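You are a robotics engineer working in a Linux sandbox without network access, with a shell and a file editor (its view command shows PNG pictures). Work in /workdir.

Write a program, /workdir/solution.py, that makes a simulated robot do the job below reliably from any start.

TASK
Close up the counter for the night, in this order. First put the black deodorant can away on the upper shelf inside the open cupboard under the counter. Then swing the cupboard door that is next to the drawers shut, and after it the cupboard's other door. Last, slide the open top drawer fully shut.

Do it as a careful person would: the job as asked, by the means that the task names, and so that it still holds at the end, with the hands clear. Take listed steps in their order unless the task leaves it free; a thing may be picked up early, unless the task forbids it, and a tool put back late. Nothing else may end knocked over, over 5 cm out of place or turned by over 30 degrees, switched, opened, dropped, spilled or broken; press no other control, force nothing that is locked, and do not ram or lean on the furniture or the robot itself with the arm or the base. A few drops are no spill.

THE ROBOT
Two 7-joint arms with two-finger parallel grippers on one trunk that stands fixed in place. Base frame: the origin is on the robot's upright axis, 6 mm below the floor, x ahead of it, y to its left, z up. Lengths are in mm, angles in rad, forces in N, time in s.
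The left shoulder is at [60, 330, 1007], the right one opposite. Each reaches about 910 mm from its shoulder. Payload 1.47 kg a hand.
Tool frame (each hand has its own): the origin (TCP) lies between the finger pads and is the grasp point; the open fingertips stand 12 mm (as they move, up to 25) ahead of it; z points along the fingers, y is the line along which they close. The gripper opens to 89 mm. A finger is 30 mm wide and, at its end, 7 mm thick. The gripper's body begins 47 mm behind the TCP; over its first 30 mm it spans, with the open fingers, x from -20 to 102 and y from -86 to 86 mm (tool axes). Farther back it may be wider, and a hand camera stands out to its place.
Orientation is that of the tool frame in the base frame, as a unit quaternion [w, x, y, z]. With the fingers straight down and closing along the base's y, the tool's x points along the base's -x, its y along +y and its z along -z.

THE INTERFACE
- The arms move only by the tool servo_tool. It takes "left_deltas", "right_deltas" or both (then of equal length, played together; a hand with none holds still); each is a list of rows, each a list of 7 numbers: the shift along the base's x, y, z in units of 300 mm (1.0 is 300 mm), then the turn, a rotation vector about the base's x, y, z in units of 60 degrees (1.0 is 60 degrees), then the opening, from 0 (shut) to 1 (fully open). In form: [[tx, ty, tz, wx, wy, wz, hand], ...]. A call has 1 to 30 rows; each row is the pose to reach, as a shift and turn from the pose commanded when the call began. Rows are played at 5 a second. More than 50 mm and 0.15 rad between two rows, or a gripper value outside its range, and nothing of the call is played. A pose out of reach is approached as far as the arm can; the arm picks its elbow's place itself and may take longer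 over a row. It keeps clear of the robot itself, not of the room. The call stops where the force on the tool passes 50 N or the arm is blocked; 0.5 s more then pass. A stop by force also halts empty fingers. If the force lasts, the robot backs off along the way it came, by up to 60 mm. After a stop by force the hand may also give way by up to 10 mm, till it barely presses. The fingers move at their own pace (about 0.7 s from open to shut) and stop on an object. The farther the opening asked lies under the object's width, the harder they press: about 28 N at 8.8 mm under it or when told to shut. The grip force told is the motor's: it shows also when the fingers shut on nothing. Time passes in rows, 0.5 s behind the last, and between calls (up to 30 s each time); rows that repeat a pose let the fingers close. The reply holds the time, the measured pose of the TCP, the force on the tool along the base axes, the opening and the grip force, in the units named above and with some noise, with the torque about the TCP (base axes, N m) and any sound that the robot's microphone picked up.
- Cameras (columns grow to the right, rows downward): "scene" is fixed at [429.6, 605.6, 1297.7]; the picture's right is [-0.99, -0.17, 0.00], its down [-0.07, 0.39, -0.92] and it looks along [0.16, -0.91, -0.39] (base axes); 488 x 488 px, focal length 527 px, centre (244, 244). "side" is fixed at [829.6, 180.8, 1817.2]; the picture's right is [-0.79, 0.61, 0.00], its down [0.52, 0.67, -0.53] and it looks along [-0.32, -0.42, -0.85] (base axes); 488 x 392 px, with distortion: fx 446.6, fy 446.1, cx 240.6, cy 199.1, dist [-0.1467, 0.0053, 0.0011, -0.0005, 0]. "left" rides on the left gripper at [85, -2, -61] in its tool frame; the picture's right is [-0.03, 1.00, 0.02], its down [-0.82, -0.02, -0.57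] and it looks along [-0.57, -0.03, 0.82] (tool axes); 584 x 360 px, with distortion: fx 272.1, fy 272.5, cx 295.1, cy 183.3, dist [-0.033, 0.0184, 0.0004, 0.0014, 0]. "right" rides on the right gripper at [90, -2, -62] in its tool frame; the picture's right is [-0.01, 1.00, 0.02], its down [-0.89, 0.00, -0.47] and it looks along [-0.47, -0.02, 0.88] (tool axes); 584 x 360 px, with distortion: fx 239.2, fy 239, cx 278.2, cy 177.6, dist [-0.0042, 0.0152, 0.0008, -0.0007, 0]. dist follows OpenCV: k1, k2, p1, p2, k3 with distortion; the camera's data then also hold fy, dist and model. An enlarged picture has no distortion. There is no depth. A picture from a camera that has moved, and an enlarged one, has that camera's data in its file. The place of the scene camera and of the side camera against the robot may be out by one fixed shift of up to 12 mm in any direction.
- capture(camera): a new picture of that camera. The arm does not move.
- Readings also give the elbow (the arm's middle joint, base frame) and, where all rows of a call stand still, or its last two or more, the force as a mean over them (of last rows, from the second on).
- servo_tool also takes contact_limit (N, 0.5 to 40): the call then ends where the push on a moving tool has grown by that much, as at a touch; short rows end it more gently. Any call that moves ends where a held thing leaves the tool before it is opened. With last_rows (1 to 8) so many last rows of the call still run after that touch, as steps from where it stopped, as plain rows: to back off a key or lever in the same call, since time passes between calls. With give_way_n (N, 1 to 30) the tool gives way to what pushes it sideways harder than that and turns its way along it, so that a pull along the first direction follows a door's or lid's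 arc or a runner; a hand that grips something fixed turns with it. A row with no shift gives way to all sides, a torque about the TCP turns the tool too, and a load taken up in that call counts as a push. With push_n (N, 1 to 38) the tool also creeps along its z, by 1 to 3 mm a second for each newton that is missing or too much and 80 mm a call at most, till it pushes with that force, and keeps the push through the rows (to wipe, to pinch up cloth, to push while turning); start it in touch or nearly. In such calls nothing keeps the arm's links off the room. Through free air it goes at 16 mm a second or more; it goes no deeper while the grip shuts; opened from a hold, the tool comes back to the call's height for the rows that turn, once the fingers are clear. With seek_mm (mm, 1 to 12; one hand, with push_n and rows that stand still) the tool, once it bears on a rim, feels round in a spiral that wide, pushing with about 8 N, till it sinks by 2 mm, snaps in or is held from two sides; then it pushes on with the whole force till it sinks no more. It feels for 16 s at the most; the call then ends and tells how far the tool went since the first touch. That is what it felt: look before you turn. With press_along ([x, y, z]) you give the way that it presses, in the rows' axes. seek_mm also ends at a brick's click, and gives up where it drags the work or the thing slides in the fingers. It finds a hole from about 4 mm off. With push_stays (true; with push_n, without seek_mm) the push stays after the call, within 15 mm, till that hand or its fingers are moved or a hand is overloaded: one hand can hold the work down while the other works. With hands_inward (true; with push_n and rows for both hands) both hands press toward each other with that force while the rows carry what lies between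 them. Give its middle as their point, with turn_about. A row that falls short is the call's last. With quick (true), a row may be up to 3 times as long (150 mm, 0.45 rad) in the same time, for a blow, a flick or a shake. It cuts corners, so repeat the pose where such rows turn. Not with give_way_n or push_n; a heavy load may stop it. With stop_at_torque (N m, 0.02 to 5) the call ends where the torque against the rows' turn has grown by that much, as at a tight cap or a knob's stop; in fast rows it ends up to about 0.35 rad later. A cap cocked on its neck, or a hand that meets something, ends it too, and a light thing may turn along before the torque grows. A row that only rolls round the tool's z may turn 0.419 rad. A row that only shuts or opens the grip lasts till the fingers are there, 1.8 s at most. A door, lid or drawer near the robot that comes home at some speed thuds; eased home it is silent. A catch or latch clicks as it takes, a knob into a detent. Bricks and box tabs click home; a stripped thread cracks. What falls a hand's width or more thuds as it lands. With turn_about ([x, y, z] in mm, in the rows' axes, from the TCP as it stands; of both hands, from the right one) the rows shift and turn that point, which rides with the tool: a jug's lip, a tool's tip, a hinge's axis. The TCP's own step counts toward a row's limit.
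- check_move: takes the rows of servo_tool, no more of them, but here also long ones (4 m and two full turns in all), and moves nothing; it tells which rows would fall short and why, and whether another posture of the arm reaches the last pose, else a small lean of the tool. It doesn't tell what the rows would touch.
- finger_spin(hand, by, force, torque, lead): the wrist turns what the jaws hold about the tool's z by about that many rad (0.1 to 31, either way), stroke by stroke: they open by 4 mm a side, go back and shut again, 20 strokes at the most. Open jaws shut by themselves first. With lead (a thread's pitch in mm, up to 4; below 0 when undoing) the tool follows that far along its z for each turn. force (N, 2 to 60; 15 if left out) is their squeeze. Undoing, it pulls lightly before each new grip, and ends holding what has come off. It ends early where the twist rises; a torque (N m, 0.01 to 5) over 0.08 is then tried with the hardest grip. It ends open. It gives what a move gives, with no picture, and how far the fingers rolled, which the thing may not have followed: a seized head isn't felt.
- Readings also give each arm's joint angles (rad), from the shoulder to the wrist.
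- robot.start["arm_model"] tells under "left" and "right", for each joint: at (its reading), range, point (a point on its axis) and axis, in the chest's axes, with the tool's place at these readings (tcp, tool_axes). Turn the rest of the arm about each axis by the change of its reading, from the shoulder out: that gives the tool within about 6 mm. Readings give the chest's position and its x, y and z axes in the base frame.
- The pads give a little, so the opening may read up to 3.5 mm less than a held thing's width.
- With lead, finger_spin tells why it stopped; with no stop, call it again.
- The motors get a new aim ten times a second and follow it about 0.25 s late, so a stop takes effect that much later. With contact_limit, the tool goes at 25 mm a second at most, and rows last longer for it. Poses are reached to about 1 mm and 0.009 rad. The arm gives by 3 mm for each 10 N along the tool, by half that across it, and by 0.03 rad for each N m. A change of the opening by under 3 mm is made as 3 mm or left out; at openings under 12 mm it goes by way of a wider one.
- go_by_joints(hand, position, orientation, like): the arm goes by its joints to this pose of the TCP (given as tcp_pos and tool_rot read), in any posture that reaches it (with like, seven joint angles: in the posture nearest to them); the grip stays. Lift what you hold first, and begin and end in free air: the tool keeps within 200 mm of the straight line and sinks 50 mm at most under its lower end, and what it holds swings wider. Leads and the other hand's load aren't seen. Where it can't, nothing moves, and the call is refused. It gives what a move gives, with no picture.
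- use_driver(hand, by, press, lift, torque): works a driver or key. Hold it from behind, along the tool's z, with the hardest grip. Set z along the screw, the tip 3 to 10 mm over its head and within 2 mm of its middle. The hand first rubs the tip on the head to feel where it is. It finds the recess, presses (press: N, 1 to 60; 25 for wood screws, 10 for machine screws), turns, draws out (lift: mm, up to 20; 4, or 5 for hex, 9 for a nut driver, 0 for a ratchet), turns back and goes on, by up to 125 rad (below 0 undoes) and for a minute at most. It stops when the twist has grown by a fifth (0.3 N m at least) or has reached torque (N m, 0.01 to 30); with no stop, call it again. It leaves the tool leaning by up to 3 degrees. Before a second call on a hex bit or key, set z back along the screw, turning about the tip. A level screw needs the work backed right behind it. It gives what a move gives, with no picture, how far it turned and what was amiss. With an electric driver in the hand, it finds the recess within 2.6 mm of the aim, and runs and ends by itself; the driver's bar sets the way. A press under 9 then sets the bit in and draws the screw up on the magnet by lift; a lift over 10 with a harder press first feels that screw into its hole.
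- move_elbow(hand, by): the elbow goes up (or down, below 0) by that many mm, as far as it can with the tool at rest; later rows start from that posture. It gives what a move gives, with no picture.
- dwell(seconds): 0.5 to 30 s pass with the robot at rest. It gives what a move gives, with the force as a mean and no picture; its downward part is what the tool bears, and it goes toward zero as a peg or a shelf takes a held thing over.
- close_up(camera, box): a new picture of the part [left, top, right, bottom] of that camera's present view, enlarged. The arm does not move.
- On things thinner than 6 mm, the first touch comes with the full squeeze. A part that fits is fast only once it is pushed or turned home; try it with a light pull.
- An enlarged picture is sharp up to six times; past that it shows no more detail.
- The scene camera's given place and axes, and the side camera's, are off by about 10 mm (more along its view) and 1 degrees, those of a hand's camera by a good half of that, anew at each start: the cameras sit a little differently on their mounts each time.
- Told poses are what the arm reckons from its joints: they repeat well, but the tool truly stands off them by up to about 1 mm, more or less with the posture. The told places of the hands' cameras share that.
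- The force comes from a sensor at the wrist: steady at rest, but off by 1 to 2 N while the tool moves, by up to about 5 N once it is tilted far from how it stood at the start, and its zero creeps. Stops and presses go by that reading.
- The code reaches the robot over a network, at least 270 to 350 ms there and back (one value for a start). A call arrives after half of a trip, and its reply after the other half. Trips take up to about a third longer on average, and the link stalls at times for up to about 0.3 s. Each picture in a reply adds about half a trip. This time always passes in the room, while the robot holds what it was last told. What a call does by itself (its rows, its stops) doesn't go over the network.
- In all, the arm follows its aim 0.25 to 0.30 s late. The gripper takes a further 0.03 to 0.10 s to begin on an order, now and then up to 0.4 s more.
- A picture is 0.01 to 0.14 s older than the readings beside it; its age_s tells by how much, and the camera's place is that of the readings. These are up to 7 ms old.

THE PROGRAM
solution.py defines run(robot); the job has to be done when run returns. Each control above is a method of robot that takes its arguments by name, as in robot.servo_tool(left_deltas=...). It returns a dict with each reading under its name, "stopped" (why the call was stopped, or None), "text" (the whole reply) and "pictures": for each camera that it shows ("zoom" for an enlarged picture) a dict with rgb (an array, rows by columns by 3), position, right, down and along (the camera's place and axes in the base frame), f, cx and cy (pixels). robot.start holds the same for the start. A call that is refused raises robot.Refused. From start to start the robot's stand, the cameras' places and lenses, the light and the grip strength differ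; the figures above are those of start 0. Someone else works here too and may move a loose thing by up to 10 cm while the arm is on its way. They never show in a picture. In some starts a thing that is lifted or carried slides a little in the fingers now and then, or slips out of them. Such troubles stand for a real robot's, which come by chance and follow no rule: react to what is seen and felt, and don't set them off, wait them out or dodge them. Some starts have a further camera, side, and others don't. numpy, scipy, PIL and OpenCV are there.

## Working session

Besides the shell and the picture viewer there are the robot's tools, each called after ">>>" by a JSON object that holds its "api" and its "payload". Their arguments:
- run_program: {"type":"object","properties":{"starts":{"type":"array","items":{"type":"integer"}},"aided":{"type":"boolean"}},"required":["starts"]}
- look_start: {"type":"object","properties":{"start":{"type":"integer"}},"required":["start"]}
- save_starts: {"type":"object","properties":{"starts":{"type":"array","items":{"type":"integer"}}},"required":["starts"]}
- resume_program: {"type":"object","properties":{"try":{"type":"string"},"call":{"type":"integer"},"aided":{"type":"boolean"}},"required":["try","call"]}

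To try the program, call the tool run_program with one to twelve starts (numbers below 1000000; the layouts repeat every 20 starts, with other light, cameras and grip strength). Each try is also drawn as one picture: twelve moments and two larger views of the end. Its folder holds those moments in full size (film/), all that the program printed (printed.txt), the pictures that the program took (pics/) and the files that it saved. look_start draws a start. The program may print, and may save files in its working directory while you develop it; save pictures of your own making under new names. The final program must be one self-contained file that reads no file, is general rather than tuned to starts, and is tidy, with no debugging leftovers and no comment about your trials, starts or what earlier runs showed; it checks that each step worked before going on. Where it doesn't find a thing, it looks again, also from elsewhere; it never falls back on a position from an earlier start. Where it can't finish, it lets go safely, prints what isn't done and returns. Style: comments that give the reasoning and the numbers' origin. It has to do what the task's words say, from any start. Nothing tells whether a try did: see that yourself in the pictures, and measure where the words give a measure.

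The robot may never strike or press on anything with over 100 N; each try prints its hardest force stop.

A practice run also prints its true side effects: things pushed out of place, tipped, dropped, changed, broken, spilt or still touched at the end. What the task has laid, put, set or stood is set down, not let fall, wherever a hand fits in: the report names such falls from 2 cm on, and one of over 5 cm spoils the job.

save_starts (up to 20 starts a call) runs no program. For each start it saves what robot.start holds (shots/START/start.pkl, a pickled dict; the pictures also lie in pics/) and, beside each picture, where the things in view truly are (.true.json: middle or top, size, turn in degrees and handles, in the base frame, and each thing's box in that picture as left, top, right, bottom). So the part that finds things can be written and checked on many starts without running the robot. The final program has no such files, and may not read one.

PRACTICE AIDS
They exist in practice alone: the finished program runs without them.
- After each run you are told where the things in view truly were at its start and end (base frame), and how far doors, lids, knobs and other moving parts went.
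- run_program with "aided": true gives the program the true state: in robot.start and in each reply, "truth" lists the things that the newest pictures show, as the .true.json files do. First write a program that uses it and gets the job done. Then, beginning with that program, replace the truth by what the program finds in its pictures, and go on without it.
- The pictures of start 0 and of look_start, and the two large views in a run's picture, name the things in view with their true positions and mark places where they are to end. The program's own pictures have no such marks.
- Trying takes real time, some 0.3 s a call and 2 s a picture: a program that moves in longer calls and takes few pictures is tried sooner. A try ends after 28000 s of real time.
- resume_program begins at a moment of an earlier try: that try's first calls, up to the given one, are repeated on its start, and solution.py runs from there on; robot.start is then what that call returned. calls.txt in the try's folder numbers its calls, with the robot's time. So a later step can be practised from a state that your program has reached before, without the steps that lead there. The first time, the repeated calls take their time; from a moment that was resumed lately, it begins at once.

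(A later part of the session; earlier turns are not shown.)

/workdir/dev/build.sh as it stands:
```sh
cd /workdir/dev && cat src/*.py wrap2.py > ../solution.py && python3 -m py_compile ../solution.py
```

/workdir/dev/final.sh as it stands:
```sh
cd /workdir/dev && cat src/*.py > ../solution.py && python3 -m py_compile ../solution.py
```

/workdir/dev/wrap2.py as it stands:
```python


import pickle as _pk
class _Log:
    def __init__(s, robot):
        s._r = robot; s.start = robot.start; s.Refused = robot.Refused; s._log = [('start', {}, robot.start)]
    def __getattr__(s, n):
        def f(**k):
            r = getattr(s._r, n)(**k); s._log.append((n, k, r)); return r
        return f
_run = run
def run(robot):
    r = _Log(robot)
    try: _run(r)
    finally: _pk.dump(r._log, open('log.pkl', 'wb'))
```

>>> {"api": "run_program", "payload": {"starts": [117,212,219,372,313,295,272,308,266,296,210,324]}}

```text
start 117: the program ran to its end; ended at 219 s after 91 calls; force stops 0; side effects: none; picture: runs/030_start117/film.png
truly, at the start (base frame, mm): deodorant can middle [668.0, -110.0, 925.0], turned 95.0 degrees; left stock cupboard door middle [346.0, 51.0, 512.0], turned to 90.0 degrees (shut 0.0, open 108.0); right stock cupboard door middle [399.0, -524.0, 512.0], turned to 90.0 degrees (shut 0.0, open 108.0); top drawer unit drawer middle [505.0, 277.0, 782.0], slid to 179.0 (shut 0.0, open 475.0); lid middle [634.0, 319.0, 1130.0], turned -95.0 degrees; orange juice bottle middle [634.0, 319.0, 1017.0], turned -95.0 degrees; deodorant cap middle [717.0, -105.0, 925.0], turned 95.0 degrees
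truly, at the end (base frame, mm): deodorant can middle [630.0, -121.0, 545.0], turned 96.0 degrees; left stock cupboard door middle [516.0, -74.0, 512.0], turned to -0.0 degrees (shut 0.0, open 108.0); right stock cupboard door middle [543.0, -371.0, 512.0], turned to -0.0 degrees (shut 0.0, open 108.0); top drawer unit drawer middle [683.0, 293.0, 782.0], slid to -0.0 (shut 0.0, open 475.0); lid middle [634.0, 319.0, 1130.0], turned -95.0 degrees
truly, parts that move: left stock cupboard door turns from 0 (shut) to 108 (open) degrees: 90 at the start, -0 to 90 on the way, -0 at the end; right stock cupboard door turns from 0 (shut) to 108 (open) degrees: 90 at the start, -0 to 90 on the way, -0 at the end; top drawer unit drawer slides from 0 (shut) to 475 (open) mm: 179 at the start, -0 to 179 on the way, -0 at the end; second drawer unit drawer slides from 0 (shut) to 475 (open) mm: -0 at the start, -0 to -0 on the way, -0 at the end; third drawer unit drawer slides from 0 (shut) to 475 (open) mm: 0 at the start, 0 to 0 on the way, 0 at the end
Done: the can is on the upper shelf, and both doors and the drawer are shut.

start 212: the program ran to its end; ended at 220 s after 91 calls; force stops 0; side effects: none; picture: runs/030_start212/film.png
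truly, at the start (base frame, mm): deodorant can middle [660.0, -130.0, 920.0], turned 96.0 degrees; left stock cupboard door middle [337.0, 27.0, 507.0], turned to 90.0 degrees (shut 0.0, open 108.0); right stock cupboard door middle [396.0, -563.0, 507.0], turned to 95.8 degrees (shut 0.0, open 108.0); top drawer unit drawer middle [511.0, 257.0, 777.0], slid to 160.9 (shut 0.0, open 475.0); lid middle [622.0, 298.0, 1125.0], turned -94.0 degrees; drink can middle [572.0, 407.0, 957.0], turned -146.0 degrees; orange juice bottle middle [622.0, 298.0, 1012.0], turned -94.0 degrees
truly, at the end (base frame, mm): deodorant can middle [626.0, -147.0, 540.0], turned 95.0 degrees; left stock cupboard door middle [507.0, -97.0, 507.0], turned to -0.0 degrees (shut 0.0, open 108.0); right stock cupboard door middle [537.0, -393.0, 507.0], turned to -0.0 degrees (shut 0.0, open 108.0); top drawer unit drawer middle [671.0, 273.0, 777.0], slid to -0.0 (shut 0.0, open 475.0); lid middle [622.0, 298.0, 1125.0], turned -94.0 degrees
truly, parts that move: left stock cupboard door turns from 0 (shut) to 108 (open) degrees: 90 at the start, -0 to 90 on the way, -0 at the end; right stock cupboard door turns from 0 (shut) to 108 (open) degrees: 95.8 at the start, -0 to 95.8 on the way, -0 at the end; top drawer unit drawer slides from 0 (shut) to 475 (open) mm: 160.9 at the start, -0 to 160.9 on the way, -0 at the end; second drawer unit drawer slides from 0 (shut) to 475 (open) mm: -0 at the start, -0 to -0 on the way, -0 at the end; third drawer unit drawer slides from 0 (shut) to 475 (open) mm: 0 at the start, 0 to 0 on the way, 0 at the end
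Done: the can is on the upper shelf, and both doors and the drawer are shut.

start 219: the program ran to its end; ended at 225 s after 91 calls; force stops 0; side effects: none; picture: runs/030_start219/film.png
truly, at the start (base frame, mm): deodorant can middle [667.0, -108.0, 931.0], turned 95.0 degrees; top stock cupboard shelf top [815.0, -196.0, 527.0], turned -85.0 degrees; left stock cupboard door middle [346.0, 53.0, 518.0], turned to 90.0 degrees (shut 0.0, open 108.0); right stock cupboard door middle [398.0, -502.0, 518.0], turned to 82.0 degrees (shut 0.0, open 108.0); top drawer unit drawer middle [534.0, 281.0, 788.0], slid to 150.0 (shut 0.0, open 475.0); lid middle [634.0, 320.0, 1136.0], turned -95.0 degrees; drink can middle [595.0, 423.0, 966.0], turned -71.0 degrees; orange juice bottle middle [634.0, 320.0, 1024.0], turned -95.0 degrees
truly, at the end (base frame, mm): deodorant can middle [630.0, -121.0, 551.0], turned 95.0 degrees; left stock cupboard door middle [515.0, -73.0, 518.0], turned to -0.0 degrees (shut 0.0, open 108.0); right stock cupboard door middle [541.0, -369.0, 518.0], turned to -0.0 degrees (shut 0.0, open 108.0); top drawer unit drawer middle [683.0, 295.0, 788.0], slid to -0.0 (shut 0.0, open 475.0); lid middle [634.0, 320.0, 1136.0], turned -95.0 degrees
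truly, parts that move: left stock cupboard door turns from 0 (shut) to 108 (open) degrees: 90 at the start, -0 to 90 on the way, -0 at the end; right stock cupboard door turns from 0 (shut) to 108 (open) degrees: 82 at the start, -0 to 82 on the way, -0 at the end; top drawer unit drawer slides from 0 (shut) to 475 (open) mm: 150 at the start, 0 to 150 on the way, -0 at the end; second drawer unit drawer slides from 0 (shut) to 475 (open) mm: -0 at the start, -0 to -0 on the way, -0 at the end; third drawer unit drawer slides from 0 (shut) to 475 (open) mm: 0 at the start, 0 to 0 on the way, 0 at the end
Done: the can is on the upper shelf, and both doors and the drawer are shut.

start 372: the program ran to its end; ended at 233 s after 95 calls; force stops 0; side effects: none; picture: runs/030_start372/film.png
truly, at the start (base frame, mm): deodorant can middle [660.0, -130.0, 920.0], turned 96.0 degrees; left stock cupboard door middle [337.0, 27.0, 507.0], turned to 90.0 degrees (shut 0.0, open 108.0); right stock cupboard door middle [396.0, -563.0, 507.0], turned to 95.8 degrees (shut 0.0, open 108.0); top drawer unit drawer middle [511.0, 257.0, 777.0], slid to 160.9 (shut 0.0, open 475.0); lid middle [622.0, 298.0, 1125.0], turned -94.0 degrees; drink can middle [572.0, 407.0, 957.0], turned -146.0 degrees; orange juice bottle middle [622.0, 298.0, 1012.0], turned -94.0 degrees
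truly, at the end (base frame, mm): deodorant can middle [626.0, -144.0, 540.0], turned 96.0 degrees; left stock cupboard door middle [507.0, -97.0, 507.0], turned to -0.0 degrees (shut 0.0, open 108.0); right stock cupboard door middle [537.0, -393.0, 507.0], turned to -0.0 degrees (shut 0.0, open 108.0); top drawer unit drawer middle [671.0, 273.0, 777.0], slid to -0.0 (shut 0.0, open 475.0); lid middle [622.0, 298.0, 1125.0], turned -94.0 degrees
truly, parts that move: left stock cupboard door turns from 0 (shut) to 108 (open) degrees: 90 at the start, -0 to 90 on the way, -0 at the end; right stock cupboard door turns from 0 (shut) to 108 (open) degrees: 95.8 at the start, 0 to 95.8 on the way, -0 at the end; top drawer unit drawer slides from 0 (shut) to 475 (open) mm: 160.9 at the start, -0 to 160.9 on the way, -0 at the end; second drawer unit drawer slides from 0 (shut) to 475 (open) mm: -0 at the start, -0 to -0 on the way, -0 at the end; third drawer unit drawer slides from 0 (shut) to 475 (open) mm: 0 at the start, 0 to 0 on the way, 0 at the end
Done: the can is on the upper shelf, and both doors and the drawer are shut.

start 313: the program ran to its end; ended at 224 s after 91 calls; force stops 0; side effects: none; picture: runs/030_start313/film.png
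truly, at the start (base frame, mm): deodorant can middle [680.0, -208.0, 920.0], turned 84.0 degrees; top stock cupboard shelf top [808.0, -322.0, 516.0], turned -96.0 degrees; left stock cupboard door middle [397.0, 13.0, 507.0], turned to 90.0 degrees (shut 0.0, open 108.0); right stock cupboard door middle [337.0, -546.0, 507.0], turned to 83.9 degrees (shut 0.0, open 108.0); top drawer unit drawer middle [626.0, 201.0, 777.0], slid to 150.0 (shut 0.0, open 475.0); lid middle [732.0, 219.0, 1125.0], turned -106.0 degrees; orange juice bottle middle [732.0, 219.0, 1012.0], turned -106.0 degrees; measuring jug middle [702.0, -521.0, 968.0], turned -82.0 degrees; drink can middle [689.0, 322.0, 951.0], turned -118.0 degrees
truly, at the end (base frame, mm): deodorant can middle [647.0, -211.0, 540.0], turned 84.0 degrees; top stock cupboard shelf top [808.0, -322.0, 516.0], turned -96.0 degrees; left stock cupboard door middle [538.0, -143.0, 507.0], turned to -0.0 degrees (shut 0.0, open 108.0); right stock cupboard door middle [506.0, -439.0, 507.0], turned to -0.0 degrees (shut 0.0, open 108.0); top drawer unit drawer middle [775.0, 184.0, 777.0], slid to -0.0 (shut 0.0, open 475.0)
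truly, parts that move: left stock cupboard door turns from 0 (shut) to 108 (open) degrees: 90 at the start, -0 to 90 on the way, -0 at the end; right stock cupboard door turns from 0 (shut) to 108 (open) degrees: 83.9 at the start, 0 to 83.9 on the way, -0 at the end; top drawer unit drawer slides from 0 (shut) to 475 (open) mm: 150 at the start, 0 to 150 on the way, -0 at the end; second drawer unit drawer slides from 0 (shut) to 475 (open) mm: -0 at the start, -0 to -0 on the way, -0 at the end; third drawer unit drawer slides from 0 (shut) to 475 (open) mm: 0 at the start, 0 to 0 on the way, 0 at the end
Done: the can is on the upper shelf, and both doors and the drawer are shut.

start 295: the program ran to its end; ended at 221 s after 91 calls; force stops 0; side effects: none; picture: runs/030_start295/film.png
truly, at the start (base frame, mm): deodorant can middle [691.0, -24.0, 916.0], turned 86.0 degrees; left stock cupboard door middle [401.0, 184.0, 505.0], turned to 90.0 degrees (shut 0.0, open 108.0); right stock cupboard door middle [362.0, -398.0, 505.0], turned to 92.3 degrees (shut 0.0, open 108.0); top drawer unit drawer middle [621.0, 381.0, 774.0], slid to 150.0 (shut 0.0, open 475.0); lid middle [726.0, 404.0, 1123.0], turned -104.0 degrees
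truly, at the end (base frame, mm): deodorant can middle [654.0, -31.0, 537.0], turned 86.0 degrees; left stock cupboard door middle [548.0, 34.0, 505.0], turned to -0.0 degrees (shut 0.0, open 108.0); right stock cupboard door middle [529.0, -263.0, 505.0], turned to -0.0 degrees (shut 0.0, open 108.0); top drawer unit drawer middle [771.0, 371.0, 774.0], slid to -0.0 (shut 0.0, open 475.0)
truly, parts that move: left stock cupboard door turns from 0 (shut) to 108 (open) degrees: 90 at the start, -0 to 90 on the way, -0 at the end; right stock cupboard door turns from 0 (shut) to 108 (open) degrees: 92.3 at the start, -0 to 92.3 on the way, -0 at the end; top drawer unit drawer slides from 0 (shut) to 475 (open) mm: 150 at the start, -0 to 150 on the way, -0 at the end; second drawer unit drawer slides from 0 (shut) to 475 (open) mm: -0 at the start, -0 to -0 on the way, -0 at the end; third drawer unit drawer slides from 0 (shut) to 475 (open) mm: 0 at the start, 0 to 0 on the way, 0 at the end
Done: the can is on the upper shelf, and both doors and the drawer are shut.

start 272: the program ran to its end; ended at 220 s after 92 calls; force stops 0; side effects: none; picture: runs/030_start272/film.png
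truly, at the start (base frame, mm): deodorant can middle [660.0, -130.0, 920.0], turned 96.0 degrees; left stock cupboard door middle [337.0, 27.0, 507.0], turned to 90.0 degrees (shut 0.0, open 108.0); right stock cupboard door middle [396.0, -563.0, 507.0], turned to 95.8 degrees (shut 0.0, open 108.0); top drawer unit drawer middle [511.0, 257.0, 777.0], slid to 160.9 (shut 0.0, open 475.0); orange juice bottle middle [622.0, 298.0, 1012.0], turned -94.0 degrees; deodorant cap middle [709.0, -125.0, 920.0], turned 96.0 degrees; drink can middle [572.0, 407.0, 957.0], turned -146.0 degrees
truly, at the end (base frame, mm): deodorant can middle [628.0, -146.0, 540.0], turned 95.0 degrees; left stock cupboard door middle [507.0, -97.0, 507.0], turned to -0.0 degrees (shut 0.0, open 108.0); right stock cupboard door middle [537.0, -393.0, 507.0], turned to -0.0 degrees (shut 0.0, open 108.0); top drawer unit drawer middle [671.0, 273.0, 777.0], slid to -0.0 (shut 0.0, open 475.0); lid middle [622.0, 298.0, 1125.0], turned -94.0 degrees
truly, parts that move: left stock cupboard door turns from 0 (shut) to 108 (open) degrees: 90 at the start, -0 to 90 on the way, -0 at the end; right stock cupboard door turns from 0 (shut) to 108 (open) degrees: 95.8 at the start, 0 to 95.8 on the way, -0 at the end; top drawer unit drawer slides from 0 (shut) to 475 (open) mm: 160.9 at the start, 0 to 160.9 on the way, -0 at the end; second drawer unit drawer slides from 0 (shut) to 475 (open) mm: -0 at the start, -0 to -0 on the way, -0 at the end; third drawer unit drawer slides from 0 (shut) to 475 (open) mm: 0 at the start, 0 to 0 on the way, 0 at the end
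Done: the can is on the upper shelf, and both doors and the drawer are shut.

start 308: the program ran to its end; ended at 220 s after 91 calls; force stops 0; side effects: none; picture: runs/030_start308/film.png
truly, at the start (base frame, mm): deodorant can middle [672.0, -317.0, 926.0], turned 84.0 degrees; left stock cupboard door middle [389.0, -116.0, 513.0], turned to 82.2 degrees (shut 0.0, open 108.0); right stock cupboard door middle [329.0, -651.0, 513.0], turned to 82.7 degrees (shut 0.0, open 108.0); top drawer unit drawer middle [607.0, 93.0, 783.0], slid to 161.9 (shut 0.0, open 475.0); lid middle [725.0, 110.0, 1131.0], turned -106.0 degrees; orange juice bottle middle [725.0, 110.0, 1019.0], turned -106.0 degrees; measuring jug middle [613.0, -552.0, 975.0], turned -107.0 degrees; drink can middle [688.0, 225.0, 955.0], turned -84.0 degrees
truly, at the end (base frame, mm): deodorant can middle [640.0, -294.0, 546.0], turned 83.0 degrees; left stock cupboard door middle [530.0, -252.0, 513.0], turned to -0.0 degrees (shut 0.0, open 108.0); right stock cupboard door middle [497.0, -548.0, 513.0], turned to -0.0 degrees (shut 0.0, open 108.0); top drawer unit drawer middle [768.0, 75.0, 783.0], slid to -0.0 (shut 0.0, open 475.0); lid middle [725.0, 110.0, 1131.0], turned -106.0 degrees
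truly, parts that move: left stock cupboard door turns from 0 (shut) to 108 (open) degrees: 82.2 at the start, -0 to 82.2 on the way, -0 at the end; right stock cupboard door turns from 0 (shut) to 108 (open) degrees: 82.7 at the start, 0 to 82.7 on the way, -0 at the end; top drawer unit drawer slides from 0 (shut) to 475 (open) mm: 161.9 at the start, -0 to 161.9 on the way, -0 at the end; second drawer unit drawer slides from 0 (shut) to 475 (open) mm: -0 at the start, -0 to -0 on the way, -0 at the end; third drawer unit drawer slides from 0 (shut) to 475 (open) mm: 0 at the start, 0 to 0 on the way, 0 at the end
Done: the can is on the upper shelf, and both doors and the drawer are shut.

start 266: the program ran to its end; ended at 230 s after 91 calls; force stops 0; side effects: none; picture: runs/030_start266/film.png
truly, at the start (base frame, mm): deodorant can middle [701.0, -231.0, 915.0], turned 88.0 degrees; left stock cupboard door middle [403.0, -33.0, 503.0], turned to 90.0 degrees (shut 0.0, open 108.0); right stock cupboard door middle [384.0, -617.0, 503.0], turned to 92.5 degrees (shut 0.0, open 108.0); top drawer unit drawer middle [582.0, 173.0, 773.0], slid to 185.1 (shut 0.0, open 475.0); measuring jug middle [762.0, -494.0, 964.0], turned -24.0 degrees
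truly, at the end (base frame, mm): deodorant can middle [667.0, -238.0, 535.0], turned 88.0 degrees; left stock cupboard door middle [556.0, -178.0, 503.0], turned to -0.0 degrees (shut 0.0, open 108.0); right stock cupboard door middle [547.0, -475.0, 503.0], turned to -0.0 degrees (shut 0.0, open 108.0); top drawer unit drawer middle [767.0, 167.0, 773.0], slid to -0.0 (shut 0.0, open 475.0)
truly, parts that move: left stock cupboard door turns from 0 (shut) to 108 (open) degrees: 90 at the start, -0 to 90 on the way, -0 at the end; right stock cupboard door turns from 0 (shut) to 108 (open) degrees: 92.5 at the start, -0 to 92.5 on the way, -0 at the end; top drawer unit drawer slides from 0 (shut) to 475 (open) mm: 185.1 at the start, -0 to 185.1 on the way, -0 at the end; second drawer unit drawer slides from 0 (shut) to 475 (open) mm: -0 at the start, -0 to -0 on the way, -0 at the end; third drawer unit drawer slides from 0 (shut) to 475 (open) mm: 0 at the start, 0 to 0 on the way, 0 at the end
Done: the can is on the upper shelf, and both doors and the drawer are shut.

start 296: the program ran to its end; ended at 230 s after 93 calls; force stops 0; side effects: none; picture: runs/030_start296/film.png
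truly, at the start (base frame, mm): deodorant can middle [693.0, -182.0, 916.0], turned 89.0 degrees; left stock cupboard door middle [393.0, 12.0, 504.0], turned to 90.0 degrees (shut 0.0, open 108.0); right stock cupboard door middle [384.0, -556.0, 504.0], turned to 86.3 degrees (shut 0.0, open 108.0); top drawer unit drawer middle [604.0, 220.0, 774.0], slid to 150.0 (shut 0.0, open 475.0); lid middle [708.0, 248.0, 1122.0], turned -101.0 degrees; drink can middle [684.0, 347.0, 954.0], turned -60.0 degrees; orange juice bottle middle [708.0, 248.0, 1009.0], turned -101.0 degrees
truly, at the end (base frame, mm): deodorant can middle [659.0, -190.0, 536.0], turned 89.0 degrees; left stock cupboard door middle [548.0, -130.0, 504.0], turned to -0.0 degrees (shut 0.0, open 108.0); right stock cupboard door middle [543.0, -428.0, 504.0], turned to -0.0 degrees (shut 0.0, open 108.0); top drawer unit drawer middle [754.0, 217.0, 774.0], slid to -0.0 (shut 0.0, open 475.0)
truly, parts that move: left stock cupboard door turns from 0 (shut) to 108 (open) degrees: 90 at the start, -0 to 90 on the way, -0 at the end; right stock cupboard door turns from 0 (shut) to 108 (open) degrees: 86.3 at the start, -0 to 86.3 on the way, -0 at the end; top drawer unit drawer slides from 0 (shut) to 475 (open) mm: 150 at the start, 0 to 150 on the way, -0 at the end; second drawer unit drawer slides from 0 (shut) to 475 (open) mm: -0 at the start, -0 to -0 on the way, -0 at the end; third drawer unit drawer slides from 0 (shut) to 475 (open) mm: 0 at the start, 0 to 0 on the way, 0 at the end
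Done: the can is on the upper shelf, and both doors and the drawer are shut.

start 210: the program ran to its end; ended at 222 s after 93 calls; force stops 0; side effects: none; picture: runs/030_start210/film.png
truly, at the start (base frame, mm): deodorant can middle [669.0, -70.0, 916.0], turned 92.0 degrees; left stock cupboard door middle [361.0, 109.0, 505.0], turned to 90.0 degrees (shut 0.0, open 108.0); right stock cupboard door middle [380.0, -462.0, 505.0], turned to 87.6 degrees (shut 0.0, open 108.0); top drawer unit drawer middle [562.0, 327.0, 774.0], slid to 150.0 (shut 0.0, open 475.0); lid middle [664.0, 360.0, 1123.0], turned -98.0 degrees; orange juice bottle middle [664.0, 360.0, 1010.0], turned -98.0 degrees; drink can middle [625.0, 453.0, 950.0], turned -134.0 degrees
truly, at the end (base frame, mm): left stock cupboard door middle [523.0, -26.0, 505.0], turned to -0.0 degrees (shut 0.0, open 108.0); right stock cupboard door middle [532.0, -323.0, 505.0], turned to -0.0 degrees (shut 0.0, open 108.0); top drawer unit drawer middle [712.0, 331.0, 774.0], slid to -0.0 (shut 0.0, open 475.0)
truly, parts that move: left stock cupboard door turns from 0 (shut) to 108 (open) degrees: 90 at the start, -0 to 90 on the way, -0 at the end; right stock cupboard door turns from 0 (shut) to 108 (open) degrees: 87.6 at the start, -0 to 87.6 on the way, -0 at the end; top drawer unit drawer slides from 0 (shut) to 475 (open) mm: 150 at the start, 0 to 150 on the way, -0 at the end; second drawer unit drawer slides from 0 (shut) to 475 (open) mm: -0 at the start, -0 to -0 on the way, -0 at the end; third drawer unit drawer slides from 0 (shut) to 475 (open) mm: 0 at the start, 0 to 0 on the way, 0 at the end
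Done: the can is on the upper shelf, and both doors and the drawer are shut.

start 324: the program ran to its end; ended at 221 s after 91 calls; force stops 0; side effects: none; picture: runs/030_start324/film.png
truly, at the start (base frame, mm): deodorant can middle [576.0, -693.0, 919.0], turned 51.0 degrees; top stock cupboard shelf top [623.0, -859.0, 515.0], turned -129.0 degrees; left stock cupboard door middle [455.0, -355.0, 506.0], turned to 90.0 degrees (shut 0.0, open 108.0); right stock cupboard door middle [95.0, -806.0, 506.0], turned to 90.0 degrees (shut 0.0, open 108.0); top drawer unit drawer middle [738.0, -311.0, 776.0], slid to 163.8 (shut 0.0, open 475.0); measuring jug middle [400.0, -954.0, 967.0], turned -125.0 degrees
truly, at the end (base frame, mm): deodorant can middle [542.0, -678.0, 539.0], turned 51.0 degrees; top stock cupboard shelf top [623.0, -859.0, 515.0], turned -129.0 degrees; left stock cupboard door middle [491.0, -562.0, 506.0], turned to -0.0 degrees (shut 0.0, open 108.0); right stock cupboard door middle [305.0, -795.0, 506.0], turned to -0.0 degrees (shut 0.0, open 108.0); top drawer unit drawer middle [866.0, -413.0, 776.0], slid to -0.0 (shut 0.0, open 475.0); lid middle [849.0, -360.0, 1124.0], turned -139.0 degrees
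truly, parts that move: left stock cupboard door turns from 0 (shut) to 108 (open) degrees: 90 at the start, -0 to 90 on the way, -0 at the end; right stock cupboard door turns from 0 (shut) to 108 (open) degrees: 90 at the start, -0 to 90 on the way, -0 at the end; top drawer unit drawer slides from 0 (shut) to 475 (open) mm: 163.8 at the start, -0 to 163.8 on the way, -0 at the end; second drawer unit drawer slides from 0 (shut) to 475 (open) mm: -0 at the start, -0 to -0 on the way, -0 at the end; third drawer unit drawer slides from 0 (shut) to 475 (open) mm: 0 at the start, 0 to 0 on the way, 0 at the end
Done: the can is on the upper shelf, and both doors and the drawer are shut.
```

```bash
cd /workdir/dev; cp ../solution.py final_v30.py; sh build.sh; md5sum final_v30.py ../solution.py
```

```text
d20335b23c88677affa56aaf774de04a  final_v30.py
9011689e9d4f5654f322a067983df895  ../solution.py
```

>>> {"api": "run_program", "payload": {"starts": [108,110,115,372,210], "aided": true}}

```text
start 108: the program ran to its end; ended at 234 s after 95 calls; force stops 0; side effects: none; picture: runs/031_start108/film.png
truly, at the start (base frame, mm): deodorant can middle [672.0, -317.0, 926.0], turned 84.0 degrees; left stock cupboard door middle [389.0, -116.0, 513.0], turned to 82.2 degrees (shut 0.0, open 108.0); right stock cupboard door middle [329.0, -651.0, 513.0], turned to 82.7 degrees (shut 0.0, open 108.0); top drawer unit drawer middle [607.0, 93.0, 783.0], slid to 161.9 (shut 0.0, open 475.0); measuring jug middle [613.0, -552.0, 975.0], turned -107.0 degrees; lid middle [725.0, 110.0, 1131.0], turned -106.0 degrees; deodorant cap middle [721.0, -323.0, 926.0], turned 84.0 degrees
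truly, at the end (base frame, mm): deodorant can middle [638.0, -294.0, 546.0], turned 83.0 degrees; left stock cupboard door middle [530.0, -252.0, 513.0], turned to -0.0 degrees (shut 0.0, open 108.0); right stock cupboard door middle [497.0, -548.0, 513.0], turned to -0.0 degrees (shut 0.0, open 108.0); top drawer unit drawer middle [768.0, 75.0, 783.0], slid to -0.0 (shut 0.0, open 475.0); lid middle [725.0, 110.0, 1131.0], turned -106.0 degrees
truly, parts that move: left stock cupboard door turns from 0 (shut) to 108 (open) degrees: 82.2 at the start, -0 to 82.2 on the way, -0 at the end; right stock cupboard door turns from 0 (shut) to 108 (open) degrees: 82.7 at the start, 0 to 82.7 on the way, -0 at the end; top drawer unit drawer slides from 0 (shut) to 475 (open) mm: 161.9 at the start, -0 to 161.9 on the way, -0 at the end; second drawer unit drawer slides from 0 (shut) to 475 (open) mm: -0 at the start, -0 to -0 on the way, -0 at the end; third drawer unit drawer slides from 0 (shut) to 475 (open) mm: 0 at the start, 0 to 0 on the way, 0 at the end
Done: the can is on the upper shelf, and both doors and the drawer are shut.

start 110: the program ran to its end; ended at 234 s after 95 calls; force stops 0; side effects: none; picture: runs/031_start110/film.png
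truly, at the start (base frame, mm): deodorant can middle [669.0, -70.0, 916.0], turned 92.0 degrees; left stock cupboard door middle [361.0, 109.0, 505.0], turned to 90.0 degrees (shut 0.0, open 108.0); right stock cupboard door middle [380.0, -462.0, 505.0], turned to 87.6 degrees (shut 0.0, open 108.0); top drawer unit drawer middle [562.0, 327.0, 774.0], slid to 150.0 (shut 0.0, open 475.0); lid middle [664.0, 360.0, 1123.0], turned -98.0 degrees; orange juice bottle middle [664.0, 360.0, 1010.0], turned -98.0 degrees; measuring jug middle [689.0, -352.0, 966.0], turned -70.0 degrees; deodorant cap middle [715.0, -69.0, 916.0], turned 92.0 degrees
truly, at the end (base frame, mm): deodorant can middle [636.0, -80.0, 536.0], turned 92.0 degrees; left stock cupboard door middle [523.0, -26.0, 505.0], turned to -0.0 degrees (shut 0.0, open 108.0); right stock cupboard door middle [532.0, -323.0, 505.0], turned to -0.0 degrees (shut 0.0, open 108.0); top drawer unit drawer middle [712.0, 331.0, 774.0], slid to -0.0 (shut 0.0, open 475.0)
truly, parts that move: left stock cupboard door turns from 0 (shut) to 108 (open) degrees: 90 at the start, -0 to 90 on the way, -0 at the end; right stock cupboard door turns from 0 (shut) to 108 (open) degrees: 87.6 at the start, 0 to 87.6 on the way, -0 at the end; top drawer unit drawer slides from 0 (shut) to 475 (open) mm: 150 at the start, 0 to 150 on the way, -0 at the end; second drawer unit drawer slides from 0 (shut) to 475 (open) mm: -0 at the start, -0 to -0 on the way, -0 at the end; third drawer unit drawer slides from 0 (shut) to 475 (open) mm: 0 at the start, 0 to 0 on the way, 0 at the end
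Done: the can is on the upper shelf, and both doors and the drawer are shut.

start 115: the program ran to its end; ended at 239 s after 96 calls; force stops 0; side effects: none; picture: runs/031_start115/film.png
truly, at the start (base frame, mm): deodorant can middle [691.0, -24.0, 916.0], turned 86.0 degrees; left stock cupboard door middle [401.0, 184.0, 505.0], turned to 90.0 degrees (shut 0.0, open 108.0); right stock cupboard door middle [362.0, -398.0, 505.0], turned to 92.3 degrees (shut 0.0, open 108.0); top drawer unit drawer middle [621.0, 381.0, 774.0], slid to 150.0 (shut 0.0, open 475.0); lid middle [726.0, 404.0, 1123.0], turned -104.0 degrees
truly, at the end (base frame, mm): deodorant can middle [658.0, -30.0, 537.0], turned 86.0 degrees; left stock cupboard door middle [548.0, 34.0, 505.0], turned to -0.0 degrees (shut 0.0, open 108.0); right stock cupboard door middle [529.0, -263.0, 505.0], turned to -0.0 degrees (shut 0.0, open 108.0); top drawer unit drawer middle [771.0, 371.0, 774.0], slid to -0.0 (shut 0.0, open 475.0)
truly, parts that move: left stock cupboard door turns from 0 (shut) to 108 (open) degrees: 90 at the start, -0 to 90 on the way, -0 at the end; right stock cupboard door turns from 0 (shut) to 108 (open) degrees: 92.3 at the start, -0 to 92.3 on the way, -0 at the end; top drawer unit drawer slides from 0 (shut) to 475 (open) mm: 150 at the start, 0 to 150 on the way, -0 at the end; second drawer unit drawer slides from 0 (shut) to 475 (open) mm: -0 at the start, -0 to -0 on the way, -0 at the end; third drawer unit drawer slides from 0 (shut) to 475 (open) mm: 0 at the start, 0 to 0 on the way, 0 at the end
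Done: the can is on the upper shelf, and both doors and the drawer are shut.

start 372: the program ran to its end; ended at 231 s after 95 calls; force stops 0; side effects: none; picture: runs/031_start372/film.png
truly, at the start (base frame, mm): deodorant can middle [660.0, -130.0, 920.0], turned 96.0 degrees; left stock cupboard door middle [337.0, 27.0, 507.0], turned to 90.0 degrees (shut 0.0, open 108.0); right stock cupboard door middle [396.0, -563.0, 507.0], turned to 95.8 degrees (shut 0.0, open 108.0); top drawer unit drawer middle [511.0, 257.0, 777.0], slid to 160.9 (shut 0.0, open 475.0); lid middle [622.0, 298.0, 1125.0], turned -94.0 degrees; drink can middle [572.0, 407.0, 957.0], turned -146.0 degrees; orange juice bottle middle [622.0, 298.0, 1012.0], turned -94.0 degrees
truly, at the end (base frame, mm): deodorant can middle [626.0, -144.0, 540.0], turned 96.0 degrees; left stock cupboard door middle [507.0, -97.0, 507.0], turned to -0.0 degrees (shut 0.0, open 108.0); right stock cupboard door middle [537.0, -393.0, 507.0], turned to -0.0 degrees (shut 0.0, open 108.0); top drawer unit drawer middle [671.0, 273.0, 777.0], slid to -0.0 (shut 0.0, open 475.0); lid middle [622.0, 298.0, 1125.0], turned -94.0 degrees
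truly, parts that move: left stock cupboard door turns from 0 (shut) to 108 (open) degrees: 90 at the start, -0 to 90 on the way, -0 at the end; right stock cupboard door turns from 0 (shut) to 108 (open) degrees: 95.8 at the start, 0 to 95.8 on the way, -0 at the end; top drawer unit drawer slides from 0 (shut) to 475 (open) mm: 160.9 at the start, -0 to 160.9 on the way, -0 at the end; second drawer unit drawer slides from 0 (shut) to 475 (open) mm: -0 at the start, -0 to -0 on the way, -0 at the end; third drawer unit drawer slides from 0 (shut) to 475 (open) mm: 0 at the start, 0 to 0 on the way, 0 at the end
Done: the can is on the upper shelf, and both doors and the drawer are shut.

start 210: the program ran to its end; ended at 222 s after 93 calls; force stops 0; side effects: none; picture: runs/031_start210/film.png
truly, at the start (base frame, mm): deodorant can middle [669.0, -70.0, 916.0], turned 92.0 degrees; left stock cupboard door middle [361.0, 109.0, 505.0], turned to 90.0 degrees (shut 0.0, open 108.0); right stock cupboard door middle [380.0, -462.0, 505.0], turned to 87.6 degrees (shut 0.0, open 108.0); top drawer unit drawer middle [562.0, 327.0, 774.0], slid to 150.0 (shut 0.0, open 475.0); lid middle [664.0, 360.0, 1123.0], turned -98.0 degrees; orange juice bottle middle [664.0, 360.0, 1010.0], turned -98.0 degrees; drink can middle [625.0, 453.0, 950.0], turned -134.0 degrees
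truly, at the end (base frame, mm): left stock cupboard door middle [523.0, -26.0, 505.0], turned to -0.0 degrees (shut 0.0, open 108.0); right stock cupboard door middle [532.0, -323.0, 505.0], turned to -0.0 degrees (shut 0.0, open 108.0); top drawer unit drawer middle [712.0, 331.0, 774.0], slid to -0.0 (shut 0.0, open 475.0)
truly, parts that move: left stock cupboard door turns from 0 (shut) to 108 (open) degrees: 90 at the start, -0 to 90 on the way, -0 at the end; right stock cupboard door turns from 0 (shut) to 108 (open) degrees: 87.6 at the start, -0 to 87.6 on the way, -0 at the end; top drawer unit drawer slides from 0 (shut) to 475 (open) mm: 150 at the start, 0 to 150 on the way, -0 at the end; second drawer unit drawer slides from 0 (shut) to 475 (open) mm: -0 at the start, -0 to -0 on the way, -0 at the end; third drawer unit drawer slides from 0 (shut) to 475 (open) mm: 0 at the start, 0 to 0 on the way, 0 at the end
Done: the can is on the upper shelf, and both doors and the drawer are shut.
```

```bash
cd /workdir/dev; sh final.sh; md5sum ../solution.py; r=$(ls ../runs | tail -1 | cut -c1-3); echo $r; python rerun.py $r
```

```text
d20335b23c88677affa56aaf774de04a  ../solution.py
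031
108 Done room 54,29,15,15,20 fit .90 front 1.00,.50,.99,1.00,.52,.99,1.00,.52,.99,.20,.31,.32 can 1.7,.7,1.2 ov .96 dz -.6 lane 255 set 1.8 press -1.8,-1.6,-1.6 
110 Done room 54,36,20,14,20 fit .92 front .97,.60,1.00,.97,.61,1.00,.96,.61,.99,.27,.34,.41 can 2.1,.8,1.4 ov .93 dz -4.4 lane 245 set -.6 press -.4,-.9,.3 
115 Done room 54,39,19,20,20 fit .93 front .96,.61,.99,.96,.62,.99,.96,.62,.99,.29,.27,.33 can 2.4,.6,1.0 ov .92 dz -1.4 lane 280 set 14.4,1.7 press .3,-.3,1.5 
210 Done room 54,36,20,14,20 fit .94 front .94,.65,.99,.94,.66,.99,.25,.33,.40 can 2.1,.9,1.2 ov .91 dz -6.7 lane 222 set .1 press .1,-.0,1.2 
372 Done room 54,32,17,16,20 fit .93 front .95,.56,1.00,.95,.56,1.00,.95,.56,1.00,.15,.34,.34 can 2.0,.8,.9 ov .95 dz .2 lane 210 set -.2 press -1.5,-1.6,-1.9 
```

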